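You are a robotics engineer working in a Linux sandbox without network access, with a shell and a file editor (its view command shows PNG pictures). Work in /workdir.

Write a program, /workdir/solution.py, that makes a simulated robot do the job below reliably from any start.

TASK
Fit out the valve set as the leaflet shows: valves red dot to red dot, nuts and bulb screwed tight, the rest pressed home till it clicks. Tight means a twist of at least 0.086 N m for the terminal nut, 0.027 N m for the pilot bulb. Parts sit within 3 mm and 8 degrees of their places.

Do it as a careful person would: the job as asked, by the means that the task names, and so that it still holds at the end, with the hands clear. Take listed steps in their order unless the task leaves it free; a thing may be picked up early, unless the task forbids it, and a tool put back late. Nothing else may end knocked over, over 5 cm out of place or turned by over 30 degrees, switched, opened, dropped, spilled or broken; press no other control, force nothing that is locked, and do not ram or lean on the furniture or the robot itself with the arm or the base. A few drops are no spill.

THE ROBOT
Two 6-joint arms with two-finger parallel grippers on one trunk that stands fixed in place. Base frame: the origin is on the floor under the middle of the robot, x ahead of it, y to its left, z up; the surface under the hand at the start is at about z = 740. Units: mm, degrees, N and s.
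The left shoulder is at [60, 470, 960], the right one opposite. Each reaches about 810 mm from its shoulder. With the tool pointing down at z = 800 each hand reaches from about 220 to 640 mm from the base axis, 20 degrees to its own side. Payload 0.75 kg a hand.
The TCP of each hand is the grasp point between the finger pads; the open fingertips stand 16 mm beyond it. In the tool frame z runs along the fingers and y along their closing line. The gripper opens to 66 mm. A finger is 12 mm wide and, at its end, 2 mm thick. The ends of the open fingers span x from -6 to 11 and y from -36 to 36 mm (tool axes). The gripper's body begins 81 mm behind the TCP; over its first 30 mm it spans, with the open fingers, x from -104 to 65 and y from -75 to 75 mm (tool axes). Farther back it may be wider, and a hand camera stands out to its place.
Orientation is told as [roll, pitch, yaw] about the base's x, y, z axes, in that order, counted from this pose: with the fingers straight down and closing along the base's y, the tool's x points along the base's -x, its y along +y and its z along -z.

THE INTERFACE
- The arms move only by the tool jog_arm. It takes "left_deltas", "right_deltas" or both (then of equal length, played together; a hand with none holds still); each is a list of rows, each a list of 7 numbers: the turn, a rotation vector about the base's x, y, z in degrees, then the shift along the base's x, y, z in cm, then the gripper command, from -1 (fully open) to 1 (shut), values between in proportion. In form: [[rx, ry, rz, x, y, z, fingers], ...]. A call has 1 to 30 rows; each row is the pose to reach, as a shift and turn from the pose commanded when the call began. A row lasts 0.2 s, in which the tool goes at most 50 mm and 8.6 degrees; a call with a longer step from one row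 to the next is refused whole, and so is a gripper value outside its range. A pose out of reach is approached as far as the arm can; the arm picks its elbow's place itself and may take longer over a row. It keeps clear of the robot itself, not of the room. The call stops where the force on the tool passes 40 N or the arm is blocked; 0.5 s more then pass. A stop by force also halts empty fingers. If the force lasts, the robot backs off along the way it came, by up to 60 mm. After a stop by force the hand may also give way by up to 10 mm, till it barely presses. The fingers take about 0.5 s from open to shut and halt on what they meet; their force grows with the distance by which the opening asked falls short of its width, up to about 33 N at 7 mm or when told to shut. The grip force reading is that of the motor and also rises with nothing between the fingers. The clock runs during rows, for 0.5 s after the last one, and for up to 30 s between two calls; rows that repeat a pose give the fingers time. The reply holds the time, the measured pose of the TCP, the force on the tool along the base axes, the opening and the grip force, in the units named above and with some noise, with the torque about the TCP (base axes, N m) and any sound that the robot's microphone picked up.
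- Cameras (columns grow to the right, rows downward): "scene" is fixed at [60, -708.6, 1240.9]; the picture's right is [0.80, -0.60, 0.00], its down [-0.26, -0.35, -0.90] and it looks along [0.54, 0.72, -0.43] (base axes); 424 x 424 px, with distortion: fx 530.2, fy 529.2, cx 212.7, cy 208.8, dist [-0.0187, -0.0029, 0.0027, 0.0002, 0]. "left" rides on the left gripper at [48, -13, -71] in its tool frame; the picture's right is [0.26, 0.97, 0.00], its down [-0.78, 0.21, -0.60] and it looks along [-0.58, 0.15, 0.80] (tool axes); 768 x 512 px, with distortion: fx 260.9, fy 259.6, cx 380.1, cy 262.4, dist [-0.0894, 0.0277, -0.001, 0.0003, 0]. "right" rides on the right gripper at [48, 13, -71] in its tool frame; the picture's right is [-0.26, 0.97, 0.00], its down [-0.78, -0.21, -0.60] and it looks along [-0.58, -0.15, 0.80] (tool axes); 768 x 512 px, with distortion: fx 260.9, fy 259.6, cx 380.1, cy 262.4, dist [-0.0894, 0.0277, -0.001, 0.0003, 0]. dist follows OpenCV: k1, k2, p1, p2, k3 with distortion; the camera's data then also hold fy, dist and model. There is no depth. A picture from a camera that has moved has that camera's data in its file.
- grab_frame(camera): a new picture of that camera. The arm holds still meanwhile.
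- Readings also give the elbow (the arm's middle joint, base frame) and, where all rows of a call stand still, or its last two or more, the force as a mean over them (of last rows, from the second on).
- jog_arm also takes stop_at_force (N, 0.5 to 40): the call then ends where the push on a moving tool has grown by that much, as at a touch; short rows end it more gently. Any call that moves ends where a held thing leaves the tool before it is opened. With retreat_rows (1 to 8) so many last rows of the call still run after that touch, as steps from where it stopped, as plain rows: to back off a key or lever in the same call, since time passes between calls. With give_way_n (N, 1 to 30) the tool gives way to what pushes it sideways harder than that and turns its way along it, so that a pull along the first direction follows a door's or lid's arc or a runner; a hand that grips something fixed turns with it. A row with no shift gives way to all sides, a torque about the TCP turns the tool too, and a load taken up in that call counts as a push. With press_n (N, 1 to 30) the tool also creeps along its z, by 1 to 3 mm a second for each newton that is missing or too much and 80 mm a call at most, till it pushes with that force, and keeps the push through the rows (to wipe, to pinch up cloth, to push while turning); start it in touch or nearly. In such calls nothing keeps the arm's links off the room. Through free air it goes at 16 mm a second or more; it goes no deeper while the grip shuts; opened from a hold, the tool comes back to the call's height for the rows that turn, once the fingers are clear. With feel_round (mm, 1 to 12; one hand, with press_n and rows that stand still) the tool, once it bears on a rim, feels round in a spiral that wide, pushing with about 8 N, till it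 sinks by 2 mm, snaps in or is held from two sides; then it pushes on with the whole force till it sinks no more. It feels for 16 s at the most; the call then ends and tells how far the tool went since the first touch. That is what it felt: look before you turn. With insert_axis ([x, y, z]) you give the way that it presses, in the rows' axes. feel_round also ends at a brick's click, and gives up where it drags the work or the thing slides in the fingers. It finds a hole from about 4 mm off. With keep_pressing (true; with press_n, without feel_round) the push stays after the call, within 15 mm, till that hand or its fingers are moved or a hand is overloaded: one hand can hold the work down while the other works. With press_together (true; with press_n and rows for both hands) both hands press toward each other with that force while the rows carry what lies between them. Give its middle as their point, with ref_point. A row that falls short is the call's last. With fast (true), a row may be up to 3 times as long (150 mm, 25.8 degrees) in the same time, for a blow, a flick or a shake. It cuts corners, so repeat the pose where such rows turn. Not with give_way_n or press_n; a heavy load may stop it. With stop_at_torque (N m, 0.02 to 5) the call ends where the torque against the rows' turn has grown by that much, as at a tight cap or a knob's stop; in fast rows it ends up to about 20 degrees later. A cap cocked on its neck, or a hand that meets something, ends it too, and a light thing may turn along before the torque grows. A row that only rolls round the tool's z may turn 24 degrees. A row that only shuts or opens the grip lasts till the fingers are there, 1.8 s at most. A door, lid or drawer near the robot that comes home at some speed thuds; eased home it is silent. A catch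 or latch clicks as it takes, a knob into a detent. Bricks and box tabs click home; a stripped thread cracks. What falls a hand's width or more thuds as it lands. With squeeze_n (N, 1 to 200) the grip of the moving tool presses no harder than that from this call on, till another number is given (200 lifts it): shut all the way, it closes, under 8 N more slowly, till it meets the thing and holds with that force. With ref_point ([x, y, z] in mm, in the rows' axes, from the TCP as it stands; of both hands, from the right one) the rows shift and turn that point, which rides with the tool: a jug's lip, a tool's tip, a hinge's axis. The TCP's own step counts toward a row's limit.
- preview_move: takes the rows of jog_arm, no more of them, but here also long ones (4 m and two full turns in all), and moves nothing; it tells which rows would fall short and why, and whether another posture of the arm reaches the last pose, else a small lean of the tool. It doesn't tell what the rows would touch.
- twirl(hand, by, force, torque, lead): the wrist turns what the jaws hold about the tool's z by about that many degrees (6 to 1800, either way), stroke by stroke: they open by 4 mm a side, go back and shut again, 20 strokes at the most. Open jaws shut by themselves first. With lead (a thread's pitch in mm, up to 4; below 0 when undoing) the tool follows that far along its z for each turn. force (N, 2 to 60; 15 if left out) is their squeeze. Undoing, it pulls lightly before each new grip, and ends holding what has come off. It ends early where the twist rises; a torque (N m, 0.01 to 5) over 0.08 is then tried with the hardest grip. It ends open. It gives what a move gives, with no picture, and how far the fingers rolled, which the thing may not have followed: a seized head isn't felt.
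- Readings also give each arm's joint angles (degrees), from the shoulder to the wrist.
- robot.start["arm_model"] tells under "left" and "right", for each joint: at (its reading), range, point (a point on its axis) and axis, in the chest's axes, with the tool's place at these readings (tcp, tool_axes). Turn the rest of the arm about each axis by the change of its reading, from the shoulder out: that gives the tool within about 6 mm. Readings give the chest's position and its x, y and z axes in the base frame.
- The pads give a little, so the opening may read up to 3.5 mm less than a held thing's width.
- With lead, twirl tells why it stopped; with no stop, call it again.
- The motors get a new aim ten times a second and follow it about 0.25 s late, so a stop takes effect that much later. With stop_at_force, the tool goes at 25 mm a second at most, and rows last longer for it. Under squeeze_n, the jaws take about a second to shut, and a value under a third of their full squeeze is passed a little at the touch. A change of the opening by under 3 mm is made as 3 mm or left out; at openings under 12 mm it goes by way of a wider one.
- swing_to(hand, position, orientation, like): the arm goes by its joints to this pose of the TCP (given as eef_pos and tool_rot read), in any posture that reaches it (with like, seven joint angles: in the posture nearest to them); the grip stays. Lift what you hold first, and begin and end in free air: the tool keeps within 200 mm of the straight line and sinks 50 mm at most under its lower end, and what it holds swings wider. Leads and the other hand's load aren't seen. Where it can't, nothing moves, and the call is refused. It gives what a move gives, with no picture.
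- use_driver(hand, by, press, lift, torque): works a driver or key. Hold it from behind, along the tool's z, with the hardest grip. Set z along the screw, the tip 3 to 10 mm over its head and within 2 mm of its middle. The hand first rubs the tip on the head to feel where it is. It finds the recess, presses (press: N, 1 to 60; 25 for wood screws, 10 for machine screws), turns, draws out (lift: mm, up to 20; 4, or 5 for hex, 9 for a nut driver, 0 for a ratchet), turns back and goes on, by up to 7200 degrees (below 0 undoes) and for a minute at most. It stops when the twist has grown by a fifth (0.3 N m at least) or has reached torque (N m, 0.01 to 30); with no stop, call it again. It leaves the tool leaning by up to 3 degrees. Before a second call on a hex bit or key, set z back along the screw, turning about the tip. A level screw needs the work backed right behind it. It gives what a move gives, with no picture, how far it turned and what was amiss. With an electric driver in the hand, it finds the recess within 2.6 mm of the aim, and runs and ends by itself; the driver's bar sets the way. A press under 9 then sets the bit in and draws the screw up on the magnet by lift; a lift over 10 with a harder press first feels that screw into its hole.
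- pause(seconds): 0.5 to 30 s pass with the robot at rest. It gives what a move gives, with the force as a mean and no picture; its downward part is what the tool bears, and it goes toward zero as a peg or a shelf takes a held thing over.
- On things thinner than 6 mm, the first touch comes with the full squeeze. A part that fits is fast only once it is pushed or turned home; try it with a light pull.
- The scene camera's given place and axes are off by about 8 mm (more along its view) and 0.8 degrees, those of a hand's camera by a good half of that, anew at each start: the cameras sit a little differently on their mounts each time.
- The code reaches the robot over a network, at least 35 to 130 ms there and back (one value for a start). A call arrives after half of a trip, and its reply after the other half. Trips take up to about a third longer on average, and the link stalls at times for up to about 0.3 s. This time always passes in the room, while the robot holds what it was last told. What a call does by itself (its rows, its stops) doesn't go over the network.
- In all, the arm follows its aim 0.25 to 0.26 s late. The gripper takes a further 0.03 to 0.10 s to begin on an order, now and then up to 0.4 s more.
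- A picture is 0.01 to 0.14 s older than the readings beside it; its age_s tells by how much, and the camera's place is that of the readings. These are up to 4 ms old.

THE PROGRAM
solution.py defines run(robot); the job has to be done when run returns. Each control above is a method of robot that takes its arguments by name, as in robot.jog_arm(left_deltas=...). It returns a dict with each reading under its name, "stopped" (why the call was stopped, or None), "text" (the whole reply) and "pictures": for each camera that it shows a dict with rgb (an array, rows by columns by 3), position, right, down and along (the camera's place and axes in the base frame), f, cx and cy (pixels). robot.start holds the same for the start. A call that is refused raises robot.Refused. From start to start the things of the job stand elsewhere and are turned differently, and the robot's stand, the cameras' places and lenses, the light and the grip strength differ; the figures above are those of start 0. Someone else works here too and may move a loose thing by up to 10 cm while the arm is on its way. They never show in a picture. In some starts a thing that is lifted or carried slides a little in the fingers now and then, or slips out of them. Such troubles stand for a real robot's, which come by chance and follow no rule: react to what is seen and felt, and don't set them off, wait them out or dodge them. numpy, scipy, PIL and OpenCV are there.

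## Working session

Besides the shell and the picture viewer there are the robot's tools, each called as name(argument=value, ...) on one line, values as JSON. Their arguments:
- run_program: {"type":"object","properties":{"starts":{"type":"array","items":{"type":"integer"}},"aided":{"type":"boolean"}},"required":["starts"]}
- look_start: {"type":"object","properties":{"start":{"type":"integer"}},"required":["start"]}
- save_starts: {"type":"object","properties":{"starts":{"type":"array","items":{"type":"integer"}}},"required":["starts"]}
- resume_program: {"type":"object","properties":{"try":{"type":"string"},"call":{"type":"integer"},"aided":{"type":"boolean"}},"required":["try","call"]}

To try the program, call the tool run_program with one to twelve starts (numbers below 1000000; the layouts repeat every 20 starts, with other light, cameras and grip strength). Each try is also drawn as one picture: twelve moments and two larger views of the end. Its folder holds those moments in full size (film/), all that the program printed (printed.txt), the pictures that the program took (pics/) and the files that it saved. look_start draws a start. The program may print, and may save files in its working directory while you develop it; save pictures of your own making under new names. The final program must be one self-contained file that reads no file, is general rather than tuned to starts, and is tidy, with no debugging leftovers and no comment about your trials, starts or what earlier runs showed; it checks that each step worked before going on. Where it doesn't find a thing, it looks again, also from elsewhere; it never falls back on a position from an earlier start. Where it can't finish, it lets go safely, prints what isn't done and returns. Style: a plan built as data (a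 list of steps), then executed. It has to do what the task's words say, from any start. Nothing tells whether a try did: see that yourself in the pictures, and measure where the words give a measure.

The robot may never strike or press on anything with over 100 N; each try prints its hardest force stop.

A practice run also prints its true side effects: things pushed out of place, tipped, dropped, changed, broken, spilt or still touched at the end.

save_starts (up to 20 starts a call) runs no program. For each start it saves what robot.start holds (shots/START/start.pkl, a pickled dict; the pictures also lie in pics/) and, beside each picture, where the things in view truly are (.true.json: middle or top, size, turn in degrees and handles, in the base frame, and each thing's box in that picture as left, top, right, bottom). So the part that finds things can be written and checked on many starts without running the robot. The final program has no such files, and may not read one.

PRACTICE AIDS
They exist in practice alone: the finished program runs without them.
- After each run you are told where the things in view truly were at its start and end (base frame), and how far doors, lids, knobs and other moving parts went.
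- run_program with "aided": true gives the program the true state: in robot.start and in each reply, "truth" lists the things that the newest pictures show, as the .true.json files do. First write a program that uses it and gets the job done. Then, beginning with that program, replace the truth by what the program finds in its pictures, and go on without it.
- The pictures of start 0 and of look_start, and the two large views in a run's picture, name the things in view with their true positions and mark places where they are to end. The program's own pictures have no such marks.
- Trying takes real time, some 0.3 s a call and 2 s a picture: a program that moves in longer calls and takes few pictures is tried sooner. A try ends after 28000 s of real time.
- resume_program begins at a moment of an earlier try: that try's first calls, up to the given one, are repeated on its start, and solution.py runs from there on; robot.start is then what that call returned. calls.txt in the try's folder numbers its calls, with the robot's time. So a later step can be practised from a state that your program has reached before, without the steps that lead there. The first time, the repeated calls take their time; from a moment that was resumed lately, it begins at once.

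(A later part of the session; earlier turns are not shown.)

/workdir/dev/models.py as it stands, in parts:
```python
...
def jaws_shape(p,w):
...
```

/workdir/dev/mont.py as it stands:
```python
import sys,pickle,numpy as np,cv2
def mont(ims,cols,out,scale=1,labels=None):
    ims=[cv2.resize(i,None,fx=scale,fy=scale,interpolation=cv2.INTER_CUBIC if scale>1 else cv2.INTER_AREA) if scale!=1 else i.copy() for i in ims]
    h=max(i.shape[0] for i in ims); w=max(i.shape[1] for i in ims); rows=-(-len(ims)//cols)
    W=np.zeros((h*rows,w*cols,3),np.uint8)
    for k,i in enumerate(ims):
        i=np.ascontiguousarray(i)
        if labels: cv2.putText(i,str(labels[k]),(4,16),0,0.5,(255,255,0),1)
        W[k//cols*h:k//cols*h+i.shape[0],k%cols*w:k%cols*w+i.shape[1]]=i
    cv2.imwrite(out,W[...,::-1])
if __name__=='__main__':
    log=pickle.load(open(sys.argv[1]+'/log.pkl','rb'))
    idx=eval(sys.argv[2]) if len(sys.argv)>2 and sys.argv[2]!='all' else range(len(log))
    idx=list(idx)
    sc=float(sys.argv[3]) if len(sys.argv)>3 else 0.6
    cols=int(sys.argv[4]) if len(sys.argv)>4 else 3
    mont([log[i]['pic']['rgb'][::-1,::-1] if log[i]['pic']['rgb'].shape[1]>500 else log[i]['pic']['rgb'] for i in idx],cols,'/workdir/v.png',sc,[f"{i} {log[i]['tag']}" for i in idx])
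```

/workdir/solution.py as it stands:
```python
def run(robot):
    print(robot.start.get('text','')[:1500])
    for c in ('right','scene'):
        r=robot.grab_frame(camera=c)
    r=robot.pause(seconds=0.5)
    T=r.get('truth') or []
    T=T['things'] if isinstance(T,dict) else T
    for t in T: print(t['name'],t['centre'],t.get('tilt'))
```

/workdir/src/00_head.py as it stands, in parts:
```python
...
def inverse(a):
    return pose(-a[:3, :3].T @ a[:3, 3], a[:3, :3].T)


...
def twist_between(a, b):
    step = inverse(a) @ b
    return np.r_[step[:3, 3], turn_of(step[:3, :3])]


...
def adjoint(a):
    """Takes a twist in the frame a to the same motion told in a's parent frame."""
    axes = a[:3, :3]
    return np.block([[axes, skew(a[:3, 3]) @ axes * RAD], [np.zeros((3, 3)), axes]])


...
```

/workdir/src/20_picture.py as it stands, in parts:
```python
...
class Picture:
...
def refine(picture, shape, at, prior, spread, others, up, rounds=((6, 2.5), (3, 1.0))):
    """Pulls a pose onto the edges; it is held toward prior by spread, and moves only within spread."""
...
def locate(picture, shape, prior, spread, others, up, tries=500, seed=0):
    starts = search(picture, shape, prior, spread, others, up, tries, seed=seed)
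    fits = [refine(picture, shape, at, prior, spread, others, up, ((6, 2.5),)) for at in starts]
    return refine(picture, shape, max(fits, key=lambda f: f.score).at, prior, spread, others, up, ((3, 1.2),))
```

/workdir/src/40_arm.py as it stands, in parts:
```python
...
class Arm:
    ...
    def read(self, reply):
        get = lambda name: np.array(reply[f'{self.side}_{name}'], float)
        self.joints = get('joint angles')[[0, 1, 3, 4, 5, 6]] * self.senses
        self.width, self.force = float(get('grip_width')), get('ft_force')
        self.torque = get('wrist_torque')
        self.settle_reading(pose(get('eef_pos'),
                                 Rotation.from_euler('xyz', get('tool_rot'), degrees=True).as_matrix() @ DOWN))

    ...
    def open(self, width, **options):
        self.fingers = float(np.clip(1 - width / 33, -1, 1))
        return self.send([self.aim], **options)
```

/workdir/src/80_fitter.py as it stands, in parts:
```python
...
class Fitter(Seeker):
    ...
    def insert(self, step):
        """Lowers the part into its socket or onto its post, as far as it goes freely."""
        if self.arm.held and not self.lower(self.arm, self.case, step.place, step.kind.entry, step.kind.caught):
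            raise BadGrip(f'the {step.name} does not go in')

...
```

```bash
cd /workdir; ls runs/034_start707 runs/034_start707/pics runs/035_start707/pics runs/030_start707 ; ls runs/030_start707/pics | head -60; cat dev/debug.py; cat dev/build.py; cat dev/x_first.py
```

```text
runs/030_start707:
calls.txt
film
film.png
log.txt
ov
pics
printed.txt
snaps.pkl
solution.py
step_pilot bulb.pkl
step_resistor.pkl

runs/034_start707:
calls.txt
film
film.png
pics
printed.txt
solution.py

runs/034_start707/pics:
053_right.json
053_right.png
054_scene.json
054_scene.png

runs/035_start707/pics:
056_right.json
056_right.png
057_scene.json
057_scene.png
000_left.json
000_left.png
000_right.json
000_right.png
000_scene.json
000_scene.png
002_left.json
002_left.png
004_right.json
004_right.png
007_right.json
007_right.png
010_right.json
010_right.png
013_right.json
013_right.png
016_left.json
016_left.png
019_left.json
019_left.png
022_right.json
022_right.png
025_right.json
025_right.png
028_left.json
028_left.png
031_left.json
031_left.png
034_right.json
034_right.png
037_right.json
037_right.png
040_left.json
040_left.png
043_left.json
043_left.png
047_right.json
047_right.png
050_right.json
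050_right.png
054_right.json
054_right.png
059_right.json
059_right.png
061_right.json
061_right.png
077_right.json
077_right.png
083_right.json
083_right.png
085_right.json
085_right.png
091_right.json
091_right.png
095_right.json
095_right.png
097_right.json
097_right.png
120_right.json
120_right.png
import time, pickle, os, sys
np.set_printoptions(precision=2,suppress=True,linewidth=220)
_LOG=open('log.txt','w',buffering=1) if os.path.basename(os.getcwd())!='workdir' else sys.stdout
_N=dict(call=0,ov=0,t=0.0); CALLS=[]
def _fmt(a):
    if isinstance(a,Fit): return 'sup %.2f n %d'%(a.support,a.count)
    if isinstance(a,(float,np.floating)): return '%.2f'%a
    if isinstance(a,Thing): return a.name
    return str(a)
def overlay(pic,fits,name):
    im=cv2.resize((((pic.rgb/255.)**.7)*255).astype('u1'),None,fx=2,fy=2,interpolation=cv2.INTER_CUBIC)
    for o in fits:
        if o.outline is None: continue
        px=pic.project(carry(o.at,o.outline.points))
        for p,t,n in zip(px,o.trust,o.outline.normal):
            a=((p+.5)*2-.5); d=n[::-1]*[-1,1]*1.2
            cv2.line(im,tuple(((a-d)*16).astype(int)),tuple(((a+d)*16).astype(int)),(0,255,0) if t>.15 else (255,0,255),1,cv2.LINE_AA,4)
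    os.makedirs('ov',exist_ok=True); cv2.imwrite('ov/%s.jpg'%name,im[::-1,::-1,::-1],[cv2.IMWRITE_JPEG_QUALITY,88])
def note(tag,*args):
    if tag=='trust': args[0].trust=args[1]; return
    if tag=='=====' and isinstance(args[-1],Hands):
        pickle.dump(snapshot(args[-1].world,True),open('step_%s.pkl'%args[0],'wb')); args=args[:1]
    if tag=='TROUBLE' and _LOG is not sys.stdout: print('   at call',_N['call'])
    if args and isinstance(args[0],Picture):
        pic=args[0]; args=args[1:]; pic.fits=getattr(pic,'fits',[])+[a for a in args if isinstance(a,Fit)]
        pic.tag=getattr(pic,'tag','%04d'%_N['call']); overlay(pic,pic.fits,pic.tag)
    print('  [%d] %s'%(_N['call'],tag),*map(_fmt,args),file=_LOG)
class Spy:
    def __init__(s,robot): s._r=robot; s.start=robot.start; s.Refused=robot.Refused; s.last=robot.start
    def __getattr__(s,name):
        f=getattr(s._r,name)
        def call(**kw):
            try: r=f(**kw)
            except s.Refused as e:
                print('REFUSED',name,e,file=_LOG); raise
            _N['call']+=1; _N['pics']=_N.get('pics',0)+(name=='grab_frame')
            if 'truth' in r: s.truth=r['truth']
            if 'time' not in r and ('heard' in r.get('text','') or _N['call']<4): print(_N['call'],'grab',list(r),r.get('text'),file=_LOG)
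            if 'time' in r:
                k=kw.get('hand') or ('left' if 'left_deltas' in kw else 'right'); s.last=r
                extra=[l for l in r['text'].split('\n') if l and not l.startswith(('left_','right_','time','chest','left joints','right joints','truth'))]
                opt={a:b for a,b in kw.items() if a not in('hand','left_deltas','right_deltas','position','orientation','like')}
                print('%d %s %s%s t%.1f'%(_N['call'],name[:5],k[0],len(kw.get(k+'_deltas',[])) or '',r['time']),r[k+'_eef_pos'],'F',r[k+'_ft_force'],'T',r[k+'_wrist_torque'],'w',r[k+'_grip_width'],r[k+'_grasp_force'],opt or '',r['stopped'] or '',extra or '',file=_LOG)
            return r
        return call
def snapshot(W,full=False):
    name=lambda p: None if p is None else getattr(p,'side',None) or p.name
    d=dict(call=_N['call'],state=W.state.copy(),arms={s:dict(mount=a.mount,told_mount=a.told_mount,aim=a.aim,joints=a.joints,width=a.width,fingers=a.fingers,held=name(a.held),last=W.last_look.get(a),offsets=list(a.offsets[-30:])) for s,a in W.arms.items()},
           things={t.name:(name(t.parent),t.at) for t in [*W.stands.values(),*W.parts.values()]})
    if full: d['variance']=W.variance.copy()
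    return d
def restore(W,d):
    get=lambda n: None if n is None else {**W.arms,**W.stands,**W.parts}[n]
    W.state=d['state'].copy()
    if 'variance' in d: W.variance=d['variance'].copy()
    for s,v in d['arms'].items():
        a=W.arms[s]; a.mount,a.told_mount,a.aim,a.joints,a.width,a.fingers,a.held=[v[k] for k in('mount','told_mount','aim','joints','width','fingers')]+[get(v['held'])]
        W.mount_fits[a]=[Fit(inverse(a.mount),np.eye(6)*100,.8,100,10)]
        a.offsets=list(v.get('offsets',[]))
        if v['last'] is not None: W.last_look[a]=v['last']
    for n,(p,at) in d['things'].items(): get(n).parent,get(n).at=get(p),at
if _LOG is not sys.stdout:
    _fit_part=Hands.fit_part
    def _spy_fit(self,arm,picture,part,*spreads):
        r=_fit_part(self,arm,picture,part,*spreads)
        with open('snaps.pkl','ab') as f: pickle.dump(dict(snapshot(self.world),side=arm.side,part=part.name,result=r,prior=spreads[0],why=sys._getframe(1).f_code.co_name,pic=_N.get('pics',0)),f)
        return r
    Hands.fit_part=_spy_fit
def begin(robot,resume=None):
    """resume=(run,step name)"""
    if resume:
        d=pickle.load(open('/workdir/runs/%s/step_%s.pkl'%resume,'rb')); robot.start=dict(robot.start,pictures=pickle.load(open('/workdir/shots/0/start.pkl','rb'))['pictures'])
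    F=Fitter(furnish(robot),PLAN)
    if resume: restore(F.world,d); _N['call']=d['call']
    else: F.survey(FIRST_LOOKS,CLOSE_LOOKS)
    return F
def mark(F,st):
    note('=====',st.name); pickle.dump(snapshot(F.world,True),open('step_%s.pkl'%st.name,'wb'))
import glob,sys,re
extra=sys.argv[1:]
src=sorted(glob.glob('/workdir/src/*.py'))
text='\n\n'.join(open(f).read().strip('\n')+'\n' for f in src)
if extra==['final']:
    text=''.join(l for l in text.splitlines(True) if not l.strip().startswith('note('))
else:
    text+='\n\n'+open('/workdir/dev/debug.py').read()
    for f in extra: text+='\n\n'+open('/workdir/dev/'+f).read()
    text+='\n_run=run\ndef run(robot):\n    c=time.process_time()\n    try: _run(Spy(robot))\n    finally: print("cpu %.0f calls %d"%(time.process_time()-c,_N["call"]))\n'
compile(text,'solution.py','exec'); open('/workdir/solution.py','w').write(text); print(len(text.splitlines()),'lines')
def run(robot):
    F=Fitter(furnish(robot),PLAN); F.survey(FIRST_LOOKS,CLOSE_LOOKS)
    for st in PLAN[:2]:
        note('=====',st.name,F)
        try: F.carry_out(st)
        except Trouble as t: print('FAILED',st.name,t); break
    F.withdraw()
```

```bash
cd /workdir; head -c 5000 runs/030_start707/log.txt; echo; cat runs/029_start707/printed.txt; head -60 runs/029_start707/calls.txt | cut -c1-160
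```

```text
1 swing l t2.3 [408.6, 250.2, 998.7] F [-2.7, 2.7, -0.8] T [0.0, 0.06, -0.04] w 66.0 0.1   
2 grab ['stopped', 'text', 'taken', 'pictures'] taken
  [2] find rack sup 0.60 n 492 [0.6]
3 swing r t4.2 [411.1, -280.6, 1002.5] F [4.4, 3.1, 1.6] T [-0.01, 0.05, -0.07] w 66.0 0.0   
  [4] find board sup 0.63 n 654 [0.63]
5 swing r t6.6 [408.1, -64.4, 1003.6] F [-5.6, -8.1, -3.0] T [0.03, -0.03, 0.07] w 66.0 0.1   
  [6] find case sup 0.62 n 533 [0.62]
7 swing l t8.6 [325.3, 322.3, 993.1] F [3.4, -2.5, 0.4] T [0.01, -0.08, 0.07] w 66.0 0.0   
8 swing r t9.9 [494.3, -47.2, 915.4] F [0.6, 1.3, 2.7] T [-0.01, 0.04, -0.02] w 66.0 0.2   
  [9] track case sup 0.66 n 930 [ 8.58 -0.82 -1.12  0.43 -0.42  0.36]
  [9] track board sup 0.57 n 491 [-2.76 -1.4   1.43  0.4   0.04  1.07]
  [9] creep
  [9] creep
10 swing r t11.7 [517.0, -301.1, 895.5] F [7.5, 3.0, -0.3] T [0.02, -0.05, -0.04] w 66.0 0.1   
  [11] track board sup 0.61 n 800 [2.25 3.78 0.31 0.13 0.   0.07]
  [11] track case sup 0.54 n 61 [-0.88  0.23  2.36  0.01  0.21 -0.31]
12 swing r t13.6 [332.4, -334.7, 997.5] F [3.8, 1.4, 0.5] T [0.02, -0.07, 0.03] w 66.0 0.0   
13 swing l t15.3 [475.9, 69.1, 908.4] F [-5.4, 6.4, -0.6] T [0.01, 0.07, 0.06] w 66.0 0.2   
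  [14] track case sup 0.61 n 821 [ 4.38 11.74  1.43  0.31  0.22 -2.16]
  [14] track rack sup 0.55 n 453 [ 0.24  1.76  0.66  0.09  0.05 -0.01]
15 swing l t16.9 [499.2, 259.0, 932.9] F [6.0, -2.6, 0.0] T [0.02, -0.04, -0.05] w 66.0 0.1   
  [16] track rack sup 0.59 n 709 [-1.5  -1.81 -1.46 -0.19  0.15 -0.04]
  [16] track case sup 0.57 n 488 [-0.41  0.3  -1.24 -0.14 -0.08  0.02]
17 swing l t18.9 [331.2, 326.2, 991.8] F [4.4, -1.6, 1.1] T [0.06, 0.02, -0.04] w 66.0 0.0   
18 swing r t20.7 [488.6, -54.1, 911.6] F [-5.4, -5.1, -0.3] T [-0.06, 0.07, -0.05] w 66.0 0.0   
  [19] track case sup 0.68 n 932 [ 0.74  0.31 -0.33  0.06 -0.    0.  ]
  [19] track board sup 0.57 n 120 [-0.27  0.08  0.35  0.16 -0.29 -0.16]
20 swing r t22.3 [520.6, -302.7, 894.9] F [6.8, 2.2, 0.6] T [0.03, -0.06, 0.07] w 66.0 0.1   
  [21] track board sup 0.60 n 823 [ 0.15 -0.38  0.31 -0.02 -0.07 -0.06]
  [21] track case sup 0.57 n 54 [-0.43 -0.07  0.05 -0.47  0.19  0.  ]
22 swing r t24.3 [329.3, -331.7, 997.6] F [3.9, 1.5, 1.6] T [0.02, -0.06, 0.06] w 66.0 0.1   
23 swing l t26.2 [488.3, 67.4, 908.1] F [-6.4, 6.3, -0.2] T [0.06, 0.04, -0.05] w 66.0 0.1   
  [24] track case sup 0.61 n 1014 [ 0.29  0.54  0.48 -0.01 -0.06  0.06]
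  [24] track rack sup 0.53 n 740 [-0.2   0.17 -0.28  0.01 -0.28 -0.04]
25 swing l t27.8 [497.9, 259.4, 932.3] F [6.9, -3.6, -0.6] T [0.03, -0.07, -0.04] w 66.0 0.0   
  [26] track rack sup 0.57 n 740 [-0.77 -1.56 -1.03 -0.29  0.23 -0.14]
  [26] track case sup 0.70 n 446 [-0.18  0.03 -0.93 -0.13 -0.06  0.05]
27 swing l t29.7 [329.2, 324.8, 990.4] F [4.0, -1.7, 0.9] T [0.03, 0.03, 0.01] w 66.0 0.1   
28 swing r t31.6 [489.4, -54.9, 910.8] F [-7.3, -6.6, -0.2] T [-0.02, -0.05, 0.0] w 66.0 0.1   
  [29] track case sup 0.68 n 974 [ 0.5  -0.14  0.02  0.    0.08  0.08]
  [29] track board sup 0.00 n 0 [0. 0. 0. 0. 0. 0.]
30 swing r t33.2 [519.8, -303.6, 895.4] F [7.6, 2.5, -0.6] T [0.02, -0.01, 0.05] w 66.0 0.1   
  [31] track board sup 0.62 n 815 [ 0.05 -1.   -0.21 -0.08 -0.17  0.01]
  [31] track case sup 0.61 n 105 [ 0.63 -0.66  0.43 -0.03  0.07  0.1 ]
32 swing r t35.2 [328.7, -330.9, 996.7] F [3.7, 1.3, 1.0] T [0.01, 0.03, 0.06] w 66.0 0.1   
33 swing l t37.2 [488.7, 68.3, 907.1] F [-6.5, 6.6, -1.4] T [0.01, 0.01, -0.06] w 66.0 0.1   
  [34] track case sup 0.68 n 1100 [-0.29 -0.09  0.08 -0.07  0.07  0.03]
  [34] track rack sup 0.56 n 525 [-0.09 -0.03 -0.26 -0.01 -0.16 -0.05]
35 swing l t38.9 [495.9, 259.3, 932.2] F [6.6, -3.3, -0.8] T [0.05, -0.06, -0.09] w 66.0 0.2   
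  [36] track rack sup 0.60 n 697 [ 0.14 -1.02 -0.92 -0.24  0.14  0.02]
  [36] track case sup 0.71 n 256 [ 0.61  0.63 -0.56 -0.06 -0.5   0.11]
  [36] creep
  [36] ===== resistor
  [36] STATE [239.75   0.61 -48.3 ] tilt [0. 0.] yaw 13.95
  [36] grasp right 7.43 48.00 0
37 swing l t40.8 [329.1, 326.2, 990.2] F [3.6, -1.7, 0.9] T [-0.02, 0.03, 0.07] w 66.0 0.1   
38 jog_a r1 t41.8 [327.2, -331.3, 996.3] F [1.4, 1.1, 0.1] T [0.05, -0.06, 0.03] w 52.0 0.1   
39 swing r t43.7 [570.6, -258.5, 826.6] F [-7.6, -2.8, 0.5] T [-0.05, 0.07, -0.05] w 52.0 0.0   
  [40] track board sup 0.60 n 633 [0.2  2.33 0.62 0.33 0.14 0.  ]
  [40] creep
  [40] part resistor sup 0.46 n 113 score 13.84 [ 0.24  0.39 -0.03 -0.   -0.06  0.67]
  [40] part resistor sup 0.46 n 113 score 13.96 [ 0.25  0.39 -0.06  0.   -0.12  0.68]
41 jog_a r5 t45.7 [572.6, -257.3, 787.4] F [1.1, -0.4, 1.6] T [-0.03, 0.08, -0.06] w 52.0 0.1   
  [41] glide err [ 0.69 -0.32 -0.21] rot [ 0.11  0.07 -0.23] q [22.96 53.09 57.49 -1.27 69.87  6.  ] e [-0.37  0.7  -0.05  0.22  0.26  0.3 ]
  [42] track board sup 0.59 n 618 [ 0.27 -0.45  0.42 -0.02  0.09  0.01]
  [42] part resistor sup 0.52 n 113 score 16.92 [ 0.09  0.93  0.36 -0.01  0.09 -1.05]
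43 jog_a r4 t47.4 [572.3, -257.0, 771.7] F [1.1, 0.0, 1.6] T [-0.05, 0.03, 0.07] w 52.0 
resistor: the fingers did not close on the resistor
resistor: the resistor is out of reach
resistor: the resistor is out of reach
resistor: the resistor is out of reach
resistor: the resistor is out of reach
resistor: the resistor is out of reach
resistor: the resistor is out of reach
resistor: the resistor is out of reach
resistor: the resistor is out of reach
resistor: the resistor is out of reach
Stopped: the resistor is out of reach.
Not done: resistor, pilot bulb, copper strap, left nut, right nut, left knob, right knob, left wheel, right wheel, condenser, green coil, yellow coil, red coil, third valve, second valve, blue valve, first valve.
1 2.3 s swing_to
2 2.4 s grab_frame
3 4.1 s swing_to
4 4.2 s grab_frame
5 6.4 s swing_to
6 6.5 s grab_frame
7 8.2 s swing_to
8 9.5 s swing_to
9 9.6 s grab_frame
10 11.1 s swing_to
11 11.4 s grab_frame
12 13.1 s swing_to
13 14.8 s swing_to
14 14.9 s grab_frame
15 16.3 s swing_to
16 16.4 s grab_frame
17 18.2 s swing_to
18 20.1 s swing_to
19 20.1 s grab_frame
20 21.6 s swing_to
21 21.7 s grab_frame
22 23.5 s swing_to
23 25.4 s swing_to
24 25.5 s grab_frame
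25 26.9 s swing_to
26 27.0 s grab_frame
27 28.7 s swing_to
28 30.6 s swing_to
29 30.7 s grab_frame
30 32.1 s swing_to
31 32.2 s grab_frame
32 34.0 s swing_to
33 36.0 s swing_to
34 36.1 s grab_frame
35 37.6 s swing_to
36 37.7 s grab_frame
37 39.4 s swing_to
38 40.4 s jog_arm
39 42.3 s swing_to
40 42.4 s grab_frame
41 44.2 s jog_arm
42 44.3 s grab_frame
43 45.9 s jog_arm
44 47.0 s jog_arm
45 48.0 s jog_arm
46 49.1 s jog_arm
47 50.5 s jog_arm
48 51.6 s swing_to
49 52.8 s jog_arm
50 52.9 s grab_frame
51 55.5 s swing_to
52 56.3 s jog_arm
53 56.4 s grab_frame
54 57.7 s jog_arm
55 59.1 s jog_arm
56 60.1 s swing_to
57 61.0 s jog_arm
58 61.0 s grab_frame
59 63.5 s swing_to
60 64.2 s jog_arm
```

```bash
cd /workdir; python -c "
import cv2,numpy as np
a=[cv2.imread(f) for f in ['runs/034_start707/pics/053_right.png','runs/035_start707/pics/056_right.png','runs/030_start707/pics/010_right.png','runs/030_start707/pics/016_left.png']]
a=[x[::-1,::-1] for x in a]
cv2.imwrite('v.png',np.vstack([np.hstack(a[:2]),np.hstack(a[2:])]))
"; cat runs/034_start707/printed.txt | head -30; cat runs/035_start707/printed.txt | head
```

```text
time: 45.9
left_eef_pos: [326.3, 324.1, 989.7]
left_tool_rot: [-2.5, 1.5, 0.2]
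left_ft_force: [3.1, -1.0, 0.1]
left_mean force: [3.27, -1.44, 0.44]
left_wrist_torque: [0.03, 0.05, 0.06]
left_grip_width: 66.0
left_grasp_force: 0.2
left_joint angles: [26.8, -8.6, 0.0, 113.3, 3.1, 75.5, 26.1]
left_elbow: [72.9, 464.1, 1266.1]
right_eef_pos: [571.1, -254.2, 777.1]
right_tool_rot: [-2.1, 0.0, 16.0]
right_ft_force: [-4.9, -2.7, 1.4]
right_mean force: [-4.86, -2.46, 1.01]
right_wrist_torque: [-0.06, -0.01, 0.04]
right_grip_width: 52.0
right_grasp_force: 0.0
right_joint angles: [23.6, 53.9, 0.0, 58.0, -2.2, 68.4, 8.5]
right_elbow: [314.2, -359.1, 1088.9]
right joints allow a turn about the tool's z of: [160.0, -180.0]
chest position: [-0.1, 0.0, 960.0]
chest axes: [[1.0, 0.0, 0.0], [0.0, 1.0, 0.0], [0.0, 0.0, 1.0]]
time: 48.0
left_eef_pos: [326.1, 324.1, 989.6]
left_tool_rot: [-2.5, 1.5, 0.1]
left_ft_force: [2.8, -0.9, 0.0]
left_wrist_torque: [0.0, 0.03, 0.05]
left_grip_width: 66.0
left_grasp_force: 0.1
left_joint angles: [26.8, -8.6, 0.0, 113.4, 3.1, 75.5, 26.1]
left_elbow: [73.0, 464.1, 1266.2]
right_eef_pos: [571.0, -253.8, 777.0]
```

View /workdir/v.png

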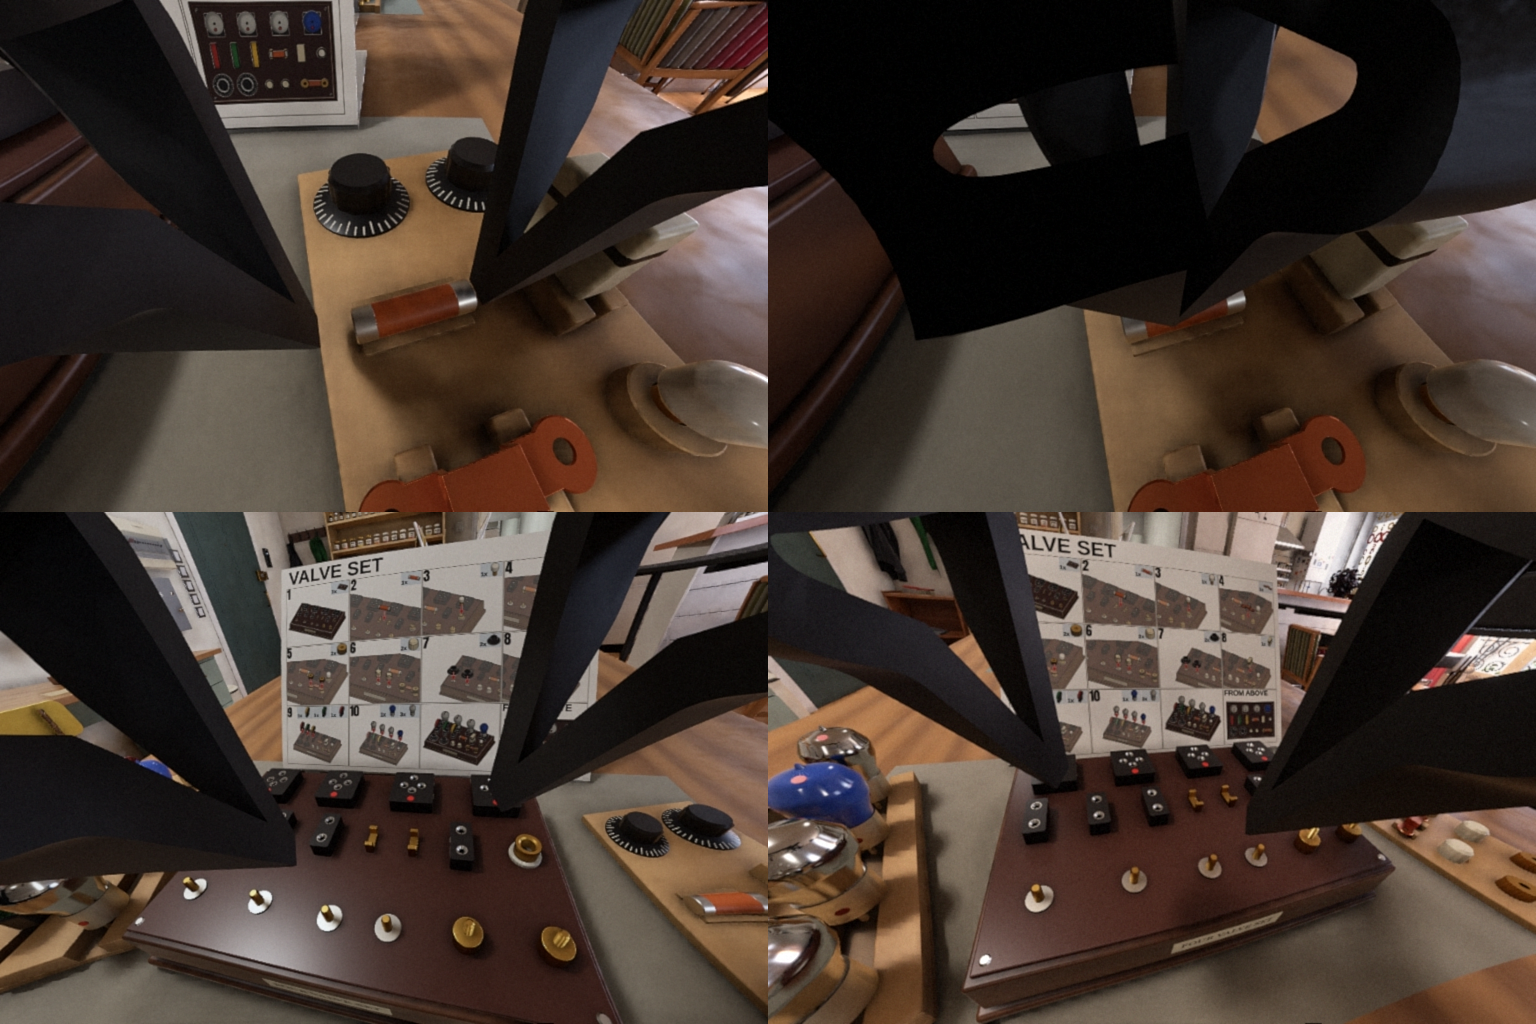

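```bash
cd /workdir; cat runs/030_start707/pics/010_right.json; cat dev/lib2.py | head -40; cat > dev/t40.py <<'E'
import sys,glob,json,pickle
sys.path.insert(0,'/workdir/dev')
src=''.join(open(f).read()+'\n' for f in sorted(glob.glob('/workdir/src/*.py')))
exec(src); exec(open('/workdir/dev/debug.py').read())
def load(f):
    d=json.load(open(f[:-4]+'.json')); d['rgb']=cv2.imread(f)[...,::-1]; return Picture(d)
E
ls shots/0 shots/0/pics; python - <<'E'
import pickle
d=pickle.load(open('/workdir/shots/0/start.pkl','rb')); print(d.keys()); print({k:v for k,v in d['pictures']['left'].items() if k!='rgb'})
E
```

```text
{"position": [426.9, -66.5, 965.5], "right": [-0.2415, 0.9677, 0.0711], "down": [0.5583, 0.0786, 0.8259], "along": [0.7937, 0.2392, -0.5593], "f": 260.9, "cx": 380.1, "cy": 262.4, "fy": 259.6, "dist": [-0.0894, 0.0277, -0.001, 0.0003, 0], "model": "radial", "age_s": 0.105}import glob,pickle,sys,os,time,json
os.chdir('/workdir'); sys.path.insert(0,'/workdir/dev')
for _f in sorted(glob.glob('src/*.py'))+['dev/debug.py']: exec(compile(open(_f).read(),_f,'exec'))
from mont import mont
class Fake:
    def __init__(s,n=0): s.start=pickle.load(open('shots/%d/start.pkl'%n,'rb'))
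shots/0:
pics
start.pkl

shots/0/pics:
000_left.json
000_left.png
000_left.true.json
000_right.json
000_right.png
000_right.true.json
000_scene.json
000_scene.png
000_scene.true.json
dict_keys(['stopped', 'text', 'time', 'left_eef_pos', 'left_tool_rot', 'left_ft_force', 'left_wrist_torque', 'left_grip_width', 'left_grasp_force', 'left_joint angles', 'left_elbow', 'right_eef_pos', 'right_tool_rot', 'right_ft_force', 'right_wrist_torque', 'right_grip_width', 'right_grasp_force', 'right_joint angles', 'right_elbow', 'chest position', 'chest axes', 'pictures', 'arm_model'])
{'position': array([ 289.7,   91.5, 1041.4]), 'right': array([-0.2523,  0.9675,  0.0202]), 'down': array([0.785 , 0.1924, 0.5888]), 'along': array([ 0.5658,  0.1645, -0.808 ]), 'f': 260.9, 'cx': 380.1, 'cy': 262.4, 'fy': 259.6, 'dist': array([-0.0894,  0.0277, -0.001 ,  0.0003,  0.    ]), 'model': 'radial', 'age_s': 0.033}
```

```bash
cd /workdir; cat > dev/t40.py <<'E'
exec(open('/workdir/dev/lib2.py').read())
def load(f):
    d=json.load(open(f[:-4]+'.json')); d['rgb']=cv2.imread(f)[...,::-1]; return Picture(d)
run='runs/030_start707'
snap=pickle.load(open(run+'/step_resistor.pkl','rb'))
for side in ('left','right'):
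    told=snap['arms'][side]['told_mount']; print(side,'final',twist_between(told,snap['arms'][side]['mount']))
    prior=inverse(told); jaws=jaws_shape(66.0)
    spread = adjoint(told) @ np.diag([3.5, 3.5, 6, 0.4, 0.4, 0.4])
    for k,f in enumerate(sorted(glob.glob(run+'/pics/0[0-4][0-9]_%s.png'%side))):
        if int(f.split('/')[-1][:3])>44: continue
        pic=load(f); up=pic.told[2,:3]
        for seed in (k,k+20,k+40):
            t=time.time()
            fit=refine(pic,jaws,locate(pic,jaws,prior,spread,[],up,2500,seed).at,prior,spread,[],up)
            print(f[-13:],seed,'sup %.2f sc %.1f n %d'%(fit.support,fit.score,fit.count),twist_between(told,inverse(fit.at)),'%.1f'%(time.time()-t))
E
python dev/t40.py
```

```text
left final [-1.83 -1.47  8.36  0.11  0.26  0.17]
/000_left.png 0 sup 0.85 sc 50.3 n 269 [-1.87 -1.5   8.44  0.1   0.29  0.18] 0.1
/000_left.png 20 sup 0.85 sc 50.3 n 269 [-1.87 -1.5   8.44  0.1   0.29  0.18] 0.0
/000_left.png 40 sup 0.85 sc 50.3 n 269 [-1.87 -1.5   8.44  0.1   0.29  0.18] 0.0
/002_left.png 1 sup 0.78 sc 45.1 n 268 [-1.87 -1.47  8.37  0.1   0.29  0.17] 0.1
/002_left.png 21 sup 0.78 sc 45.1 n 268 [-1.87 -1.47  8.37  0.1   0.29  0.17] 0.0
/002_left.png 41 sup 0.78 sc 45.1 n 268 [-1.87 -1.47  8.37  0.1   0.29  0.17] 0.0
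/016_left.png 2 sup 0.79 sc 46.2 n 268 [-1.8  -1.43  8.32  0.13  0.24  0.16] 0.1
/016_left.png 22 sup 0.79 sc 46.2 n 268 [-1.8  -1.43  8.32  0.13  0.24  0.16] 0.0
/016_left.png 42 sup 0.79 sc 46.3 n 268 [-1.79 -1.43  8.32  0.13  0.24  0.16] 0.0
/019_left.png 3 sup 0.80 sc 46.1 n 268 [-1.88 -1.44  8.34  0.13  0.29  0.17] 0.0
/019_left.png 23 sup 0.80 sc 46.1 n 268 [-1.88 -1.44  8.34  0.13  0.29  0.17] 0.0
/019_left.png 43 sup 0.80 sc 46.1 n 268 [-1.88 -1.43  8.34  0.13  0.29  0.17] 0.0
/028_left.png 4 sup 0.77 sc 44.6 n 268 [-1.77 -1.49  8.3   0.07  0.24  0.16] 0.0
/028_left.png 24 sup 0.77 sc 44.6 n 268 [-1.77 -1.49  8.3   0.07  0.24  0.16] 0.0
/028_left.png 44 sup 0.77 sc 44.6 n 268 [-1.77 -1.49  8.3   0.07  0.24  0.16] 0.0
/031_left.png 5 sup 0.84 sc 49.6 n 268 [-1.86 -1.46  8.38  0.12  0.28  0.17] 0.0
/031_left.png 25 sup 0.84 sc 49.6 n 268 [-1.86 -1.47  8.38  0.12  0.28  0.17] 0.0
/031_left.png 45 sup 0.84 sc 49.6 n 268 [-1.86 -1.46  8.38  0.12  0.28  0.17] 0.0
/040_left.png 6 sup 0.81 sc 48.1 n 269 [-1.74 -1.53  8.39  0.05  0.2   0.17] 0.0
/040_left.png 26 sup 0.81 sc 48.1 n 269 [-1.74 -1.53  8.39  0.05  0.2   0.17] 0.0
/040_left.png 46 sup 0.81 sc 48.1 n 269 [-1.74 -1.53  8.39  0.05  0.2   0.17] 0.0
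/043_left.png 7 sup 0.89 sc 53.3 n 269 [-1.86 -1.47  8.43  0.13  0.29  0.2 ] 0.0
/043_left.png 27 sup 0.89 sc 53.3 n 269 [-1.86 -1.47  8.43  0.13  0.29  0.2 ] 0.0
/043_left.png 47 sup 0.89 sc 53.3 n 269 [-1.86 -1.47  8.43  0.13  0.29  0.2 ] 0.0
right final [ 5.91  7.27 10.39  0.18 -0.08  0.45]
000_right.png 0 sup 0.34 sc 7.6 n 257 [ 5.26  8.75 11.    0.31 -0.12  0.28] 0.0
000_right.png 20 sup 0.34 sc 7.9 n 253 [ 8.69  2.17  6.09 -0.59 -0.17 -0.27] 0.0
000_right.png 40 sup 0.11 sc -11.4 n 278 [ 4.25  7.39 17.57  0.2  -0.22  0.55] 0.0
004_right.png 1 sup 0.30 sc 6.2 n 273 [-6.57 -3.75  6.77 -0.02 -0.06 -0.31] 0.0
004_right.png 21 sup 0.30 sc 6.2 n 273 [-6.54 -3.75  6.78 -0.01 -0.07 -0.31] 0.0
004_right.png 41 sup 0.48 sc 15.7 n 222 [ 9.51  9.7  -4.83 -0.09  0.74 -0.44] 0.0
007_right.png 2 sup 0.60 sc 27.8 n 251 [ 7.1   7.64  8.47  0.03 -0.42  0.42] 0.0
007_right.png 22 sup 0.59 sc 24.1 n 234 [ 9.28  9.01  4.35  0.1  -0.82  0.61] 0.0
007_right.png 42 sup 0.59 sc 27.8 n 256 [ 6.49  6.89 10.23 -0.14 -0.44  0.28] 0.0
010_right.png 3 sup 0.57 sc 22.9 n 233 [ 9.62  8.99  3.88 -0.04 -0.89  0.61] 0.0
010_right.png 23 sup 0.26 sc 1.1 n 276 [ 5.9   6.19 18.63 -0.11 -0.17 -0.14] 0.0
010_right.png 43 sup 0.29 sc 4.2 n 272 [ 3.39  8.35 15.17  0.11 -0.06  0.09] 0.0
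013_right.png 4 sup 0.49 sc 17.0 n 219 [ 9.32  9.43 -2.34 -0.02  0.41 -0.3 ] 0.0
013_right.png 24 sup 0.57 sc 24.5 n 250 [ 7.67  7.76  7.85 -0.03 -0.63  0.38] 0.0
013_right.png 44 sup 0.56 sc 22.2 n 236 [ 8.95  8.76  5.12  0.07 -0.8   0.54] 0.0
022_right.png 5 sup 0.32 sc 8.3 n 275 [-5.75 -4.28  8.08 -0.01 -0.28 -0.13] 0.0
022_right.png 25 sup 0.32 sc 8.0 n 276 [-5.52 -4.44  8.07 -0.09 -0.39  0.01] 0.0
022_right.png 45 sup 0.32 sc 7.7 n 276 [-5.84 -4.44  7.45 -0.23 -0.29  0.11] 0.0
025_right.png 6 sup 0.08 sc -13.8 n 277 [ 4.47  7.76 18.16 -0.14  0.05 -0.1 ] 0.0
025_right.png 26 sup 0.52 sc 20.6 n 226 [ 8.21  8.3   0.82 -0.2   0.41 -0.42] 0.0
025_right.png 46 sup 0.62 sc 30.3 n 260 [ 5.75  7.06 10.94  0.18 -0.1   0.35] 0.0
034_right.png 7 sup 0.54 sc 18.0 n 218 [11.15 10.16  0.64  0.08 -1.07  0.8 ] 0.1
034_right.png 27 sup 0.51 sc 22.1 n 266 [ 4.23  7.99 13.41 -0.07 -0.12 -0.  ] 0.0
034_right.png 47 sup 0.34 sc 9.7 n 274 [-6.12 -3.73  7.    0.1  -0.31 -0.29] 0.1
037_right.png 8 sup 0.60 sc 26.4 n 245 [ 7.9   7.98  7.28  0.   -0.66  0.41] 0.1
037_right.png 28 sup 0.59 sc 24.1 n 234 [ 9.18  8.91  4.65  0.08 -0.84  0.56] 0.0
037_right.png 48 sup 0.89 sc 52.8 n 277 [ 3.9   5.09 16.   -0.18 -0.16 -0.11] 0.0
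```

save_starts(starts=[5000,5001,5002,5003,5004,5005,5006,5007,5008,5009,5010,5011,5012,5013,5014,5015,5016,5017,5018,5019])

```text
shots/5000: start.pkl, pics/000_scene.true.json, pics/000_right.true.json, pics/000_left.true.json
shots/5001: start.pkl, pics/000_scene.true.json, pics/000_right.true.json, pics/000_left.true.json
shots/5002: start.pkl, pics/000_scene.true.json, pics/000_right.true.json, pics/000_left.true.json
shots/5003: start.pkl, pics/000_scene.true.json, pics/000_right.true.json, pics/000_left.true.json
shots/5004: start.pkl, pics/000_scene.true.json, pics/000_right.true.json, pics/000_left.true.json
shots/5005: start.pkl, pics/000_scene.true.json, pics/000_right.true.json, pics/000_left.true.json
shots/5006: start.pkl, pics/000_scene.true.json, pics/000_right.true.json, pics/000_left.true.json
shots/5007: start.pkl, pics/000_scene.true.json, pics/000_right.true.json, pics/000_left.true.json
shots/5008: start.pkl, pics/000_scene.true.json, pics/000_right.true.json, pics/000_left.true.json
shots/5009: start.pkl, pics/000_scene.true.json, pics/000_right.true.json, pics/000_left.true.json
shots/5010: start.pkl, pics/000_scene.true.json, pics/000_right.true.json, pics/000_left.true.json
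shots/5011: start.pkl, pics/000_scene.true.json, pics/000_right.true.json, pics/000_left.true.json
shots/5012: start.pkl, pics/000_scene.true.json, pics/000_right.true.json, pics/000_left.true.json
shots/5013: start.pkl, pics/000_scene.true.json, pics/000_right.true.json, pics/000_left.true.json
shots/5014: start.pkl, pics/000_scene.true.json, pics/000_right.true.json, pics/000_left.true.json
shots/5015: start.pkl, pics/000_scene.true.json, pics/000_right.true.json, pics/000_left.true.json
shots/5016: start.pkl, pics/000_scene.true.json, pics/000_right.true.json, pics/000_left.true.json
shots/5017: start.pkl, pics/000_scene.true.json, pics/000_right.true.json, pics/000_left.true.json
shots/5018: start.pkl, pics/000_scene.true.json, pics/000_right.true.json, pics/000_left.true.json
shots/5019: start.pkl, pics/000_scene.true.json, pics/000_right.true.json, pics/000_left.true.json
```

save_starts(starts=[5020,5021,5022,5023,5024,5025,5026,5027,5028,5029,5030,5031,5032,5033,5034,5035,5036,5037,5038,5039])

```text
shots/5020: start.pkl, pics/000_scene.true.json, pics/000_right.true.json, pics/000_left.true.json
shots/5021: start.pkl, pics/000_scene.true.json, pics/000_right.true.json, pics/000_left.true.json
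shots/5022: start.pkl, pics/000_scene.true.json, pics/000_right.true.json, pics/000_left.true.json
shots/5023: start.pkl, pics/000_scene.true.json, pics/000_right.true.json, pics/000_left.true.json
shots/5024: start.pkl, pics/000_scene.true.json, pics/000_right.true.json, pics/000_left.true.json
shots/5025: start.pkl, pics/000_scene.true.json, pics/000_right.true.json, pics/000_left.true.json
shots/5026: start.pkl, pics/000_scene.true.json, pics/000_right.true.json, pics/000_left.true.json
shots/5027: start.pkl, pics/000_scene.true.json, pics/000_right.true.json, pics/000_left.true.json
shots/5028: start.pkl, pics/000_scene.true.json, pics/000_right.true.json, pics/000_left.true.json
shots/5029: start.pkl, pics/000_scene.true.json, pics/000_right.true.json, pics/000_left.true.json
shots/5030: start.pkl, pics/000_scene.true.json, pics/000_right.true.json, pics/000_left.true.json
shots/5031: start.pkl, pics/000_scene.true.json, pics/000_right.true.json, pics/000_left.true.json
shots/5032: start.pkl, pics/000_scene.true.json, pics/000_right.true.json, pics/000_left.true.json
shots/5033: start.pkl, pics/000_scene.true.json, pics/000_right.true.json, pics/000_left.true.json
shots/5034: start.pkl, pics/000_scene.true.json, pics/000_right.true.json, pics/000_left.true.json
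shots/5035: start.pkl, pics/000_scene.true.json, pics/000_right.true.json, pics/000_left.true.json
shots/5036: start.pkl, pics/000_scene.true.json, pics/000_right.true.json, pics/000_left.true.json
shots/5037: start.pkl, pics/000_scene.true.json, pics/000_right.true.json, pics/000_left.true.json
shots/5038: start.pkl, pics/000_scene.true.json, pics/000_right.true.json, pics/000_left.true.json
shots/5039: start.pkl, pics/000_scene.true.json, pics/000_right.true.json, pics/000_left.true.json
```

save_starts(starts=[5040,5041,5042,5043,5044,5045,5046,5047,5048,5049,5050,5051,5052,5053,5054,5055,5056,5057,5058,5059])

```text
shots/5040: start.pkl, pics/000_scene.true.json, pics/000_right.true.json, pics/000_left.true.json
shots/5041: start.pkl, pics/000_scene.true.json, pics/000_right.true.json, pics/000_left.true.json
shots/5042: start.pkl, pics/000_scene.true.json, pics/000_right.true.json, pics/000_left.true.json
shots/5043: start.pkl, pics/000_scene.true.json, pics/000_right.true.json, pics/000_left.true.json
shots/5044: start.pkl, pics/000_scene.true.json, pics/000_right.true.json, pics/000_left.true.json
shots/5045: start.pkl, pics/000_scene.true.json, pics/000_right.true.json, pics/000_left.true.json
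shots/5046: start.pkl, pics/000_scene.true.json, pics/000_right.true.json, pics/000_left.true.json
shots/5047: start.pkl, pics/000_scene.true.json, pics/000_right.true.json, pics/000_left.true.json
shots/5048: start.pkl, pics/000_scene.true.json, pics/000_right.true.json, pics/000_left.true.json
shots/5049: start.pkl, pics/000_scene.true.json, pics/000_right.true.json, pics/000_left.true.json
shots/5050: start.pkl, pics/000_scene.true.json, pics/000_right.true.json, pics/000_left.true.json
shots/5051: start.pkl, pics/000_scene.true.json, pics/000_right.true.json, pics/000_left.true.json
shots/5052: start.pkl, pics/000_scene.true.json, pics/000_right.true.json, pics/000_left.true.json
shots/5053: start.pkl, pics/000_scene.true.json, pics/000_right.true.json, pics/000_left.true.json
shots/5054: start.pkl, pics/000_scene.true.json, pics/000_right.true.json, pics/000_left.true.json
shots/5055: start.pkl, pics/000_scene.true.json, pics/000_right.true.json, pics/000_left.true.json
shots/5056: start.pkl, pics/000_scene.true.json, pics/000_right.true.json, pics/000_left.true.json
shots/5057: start.pkl, pics/000_scene.true.json, pics/000_right.true.json, pics/000_left.true.json
shots/5058: start.pkl, pics/000_scene.true.json, pics/000_right.true.json, pics/000_left.true.json
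shots/5059: start.pkl, pics/000_scene.true.json, pics/000_right.true.json, pics/000_left.true.json
```

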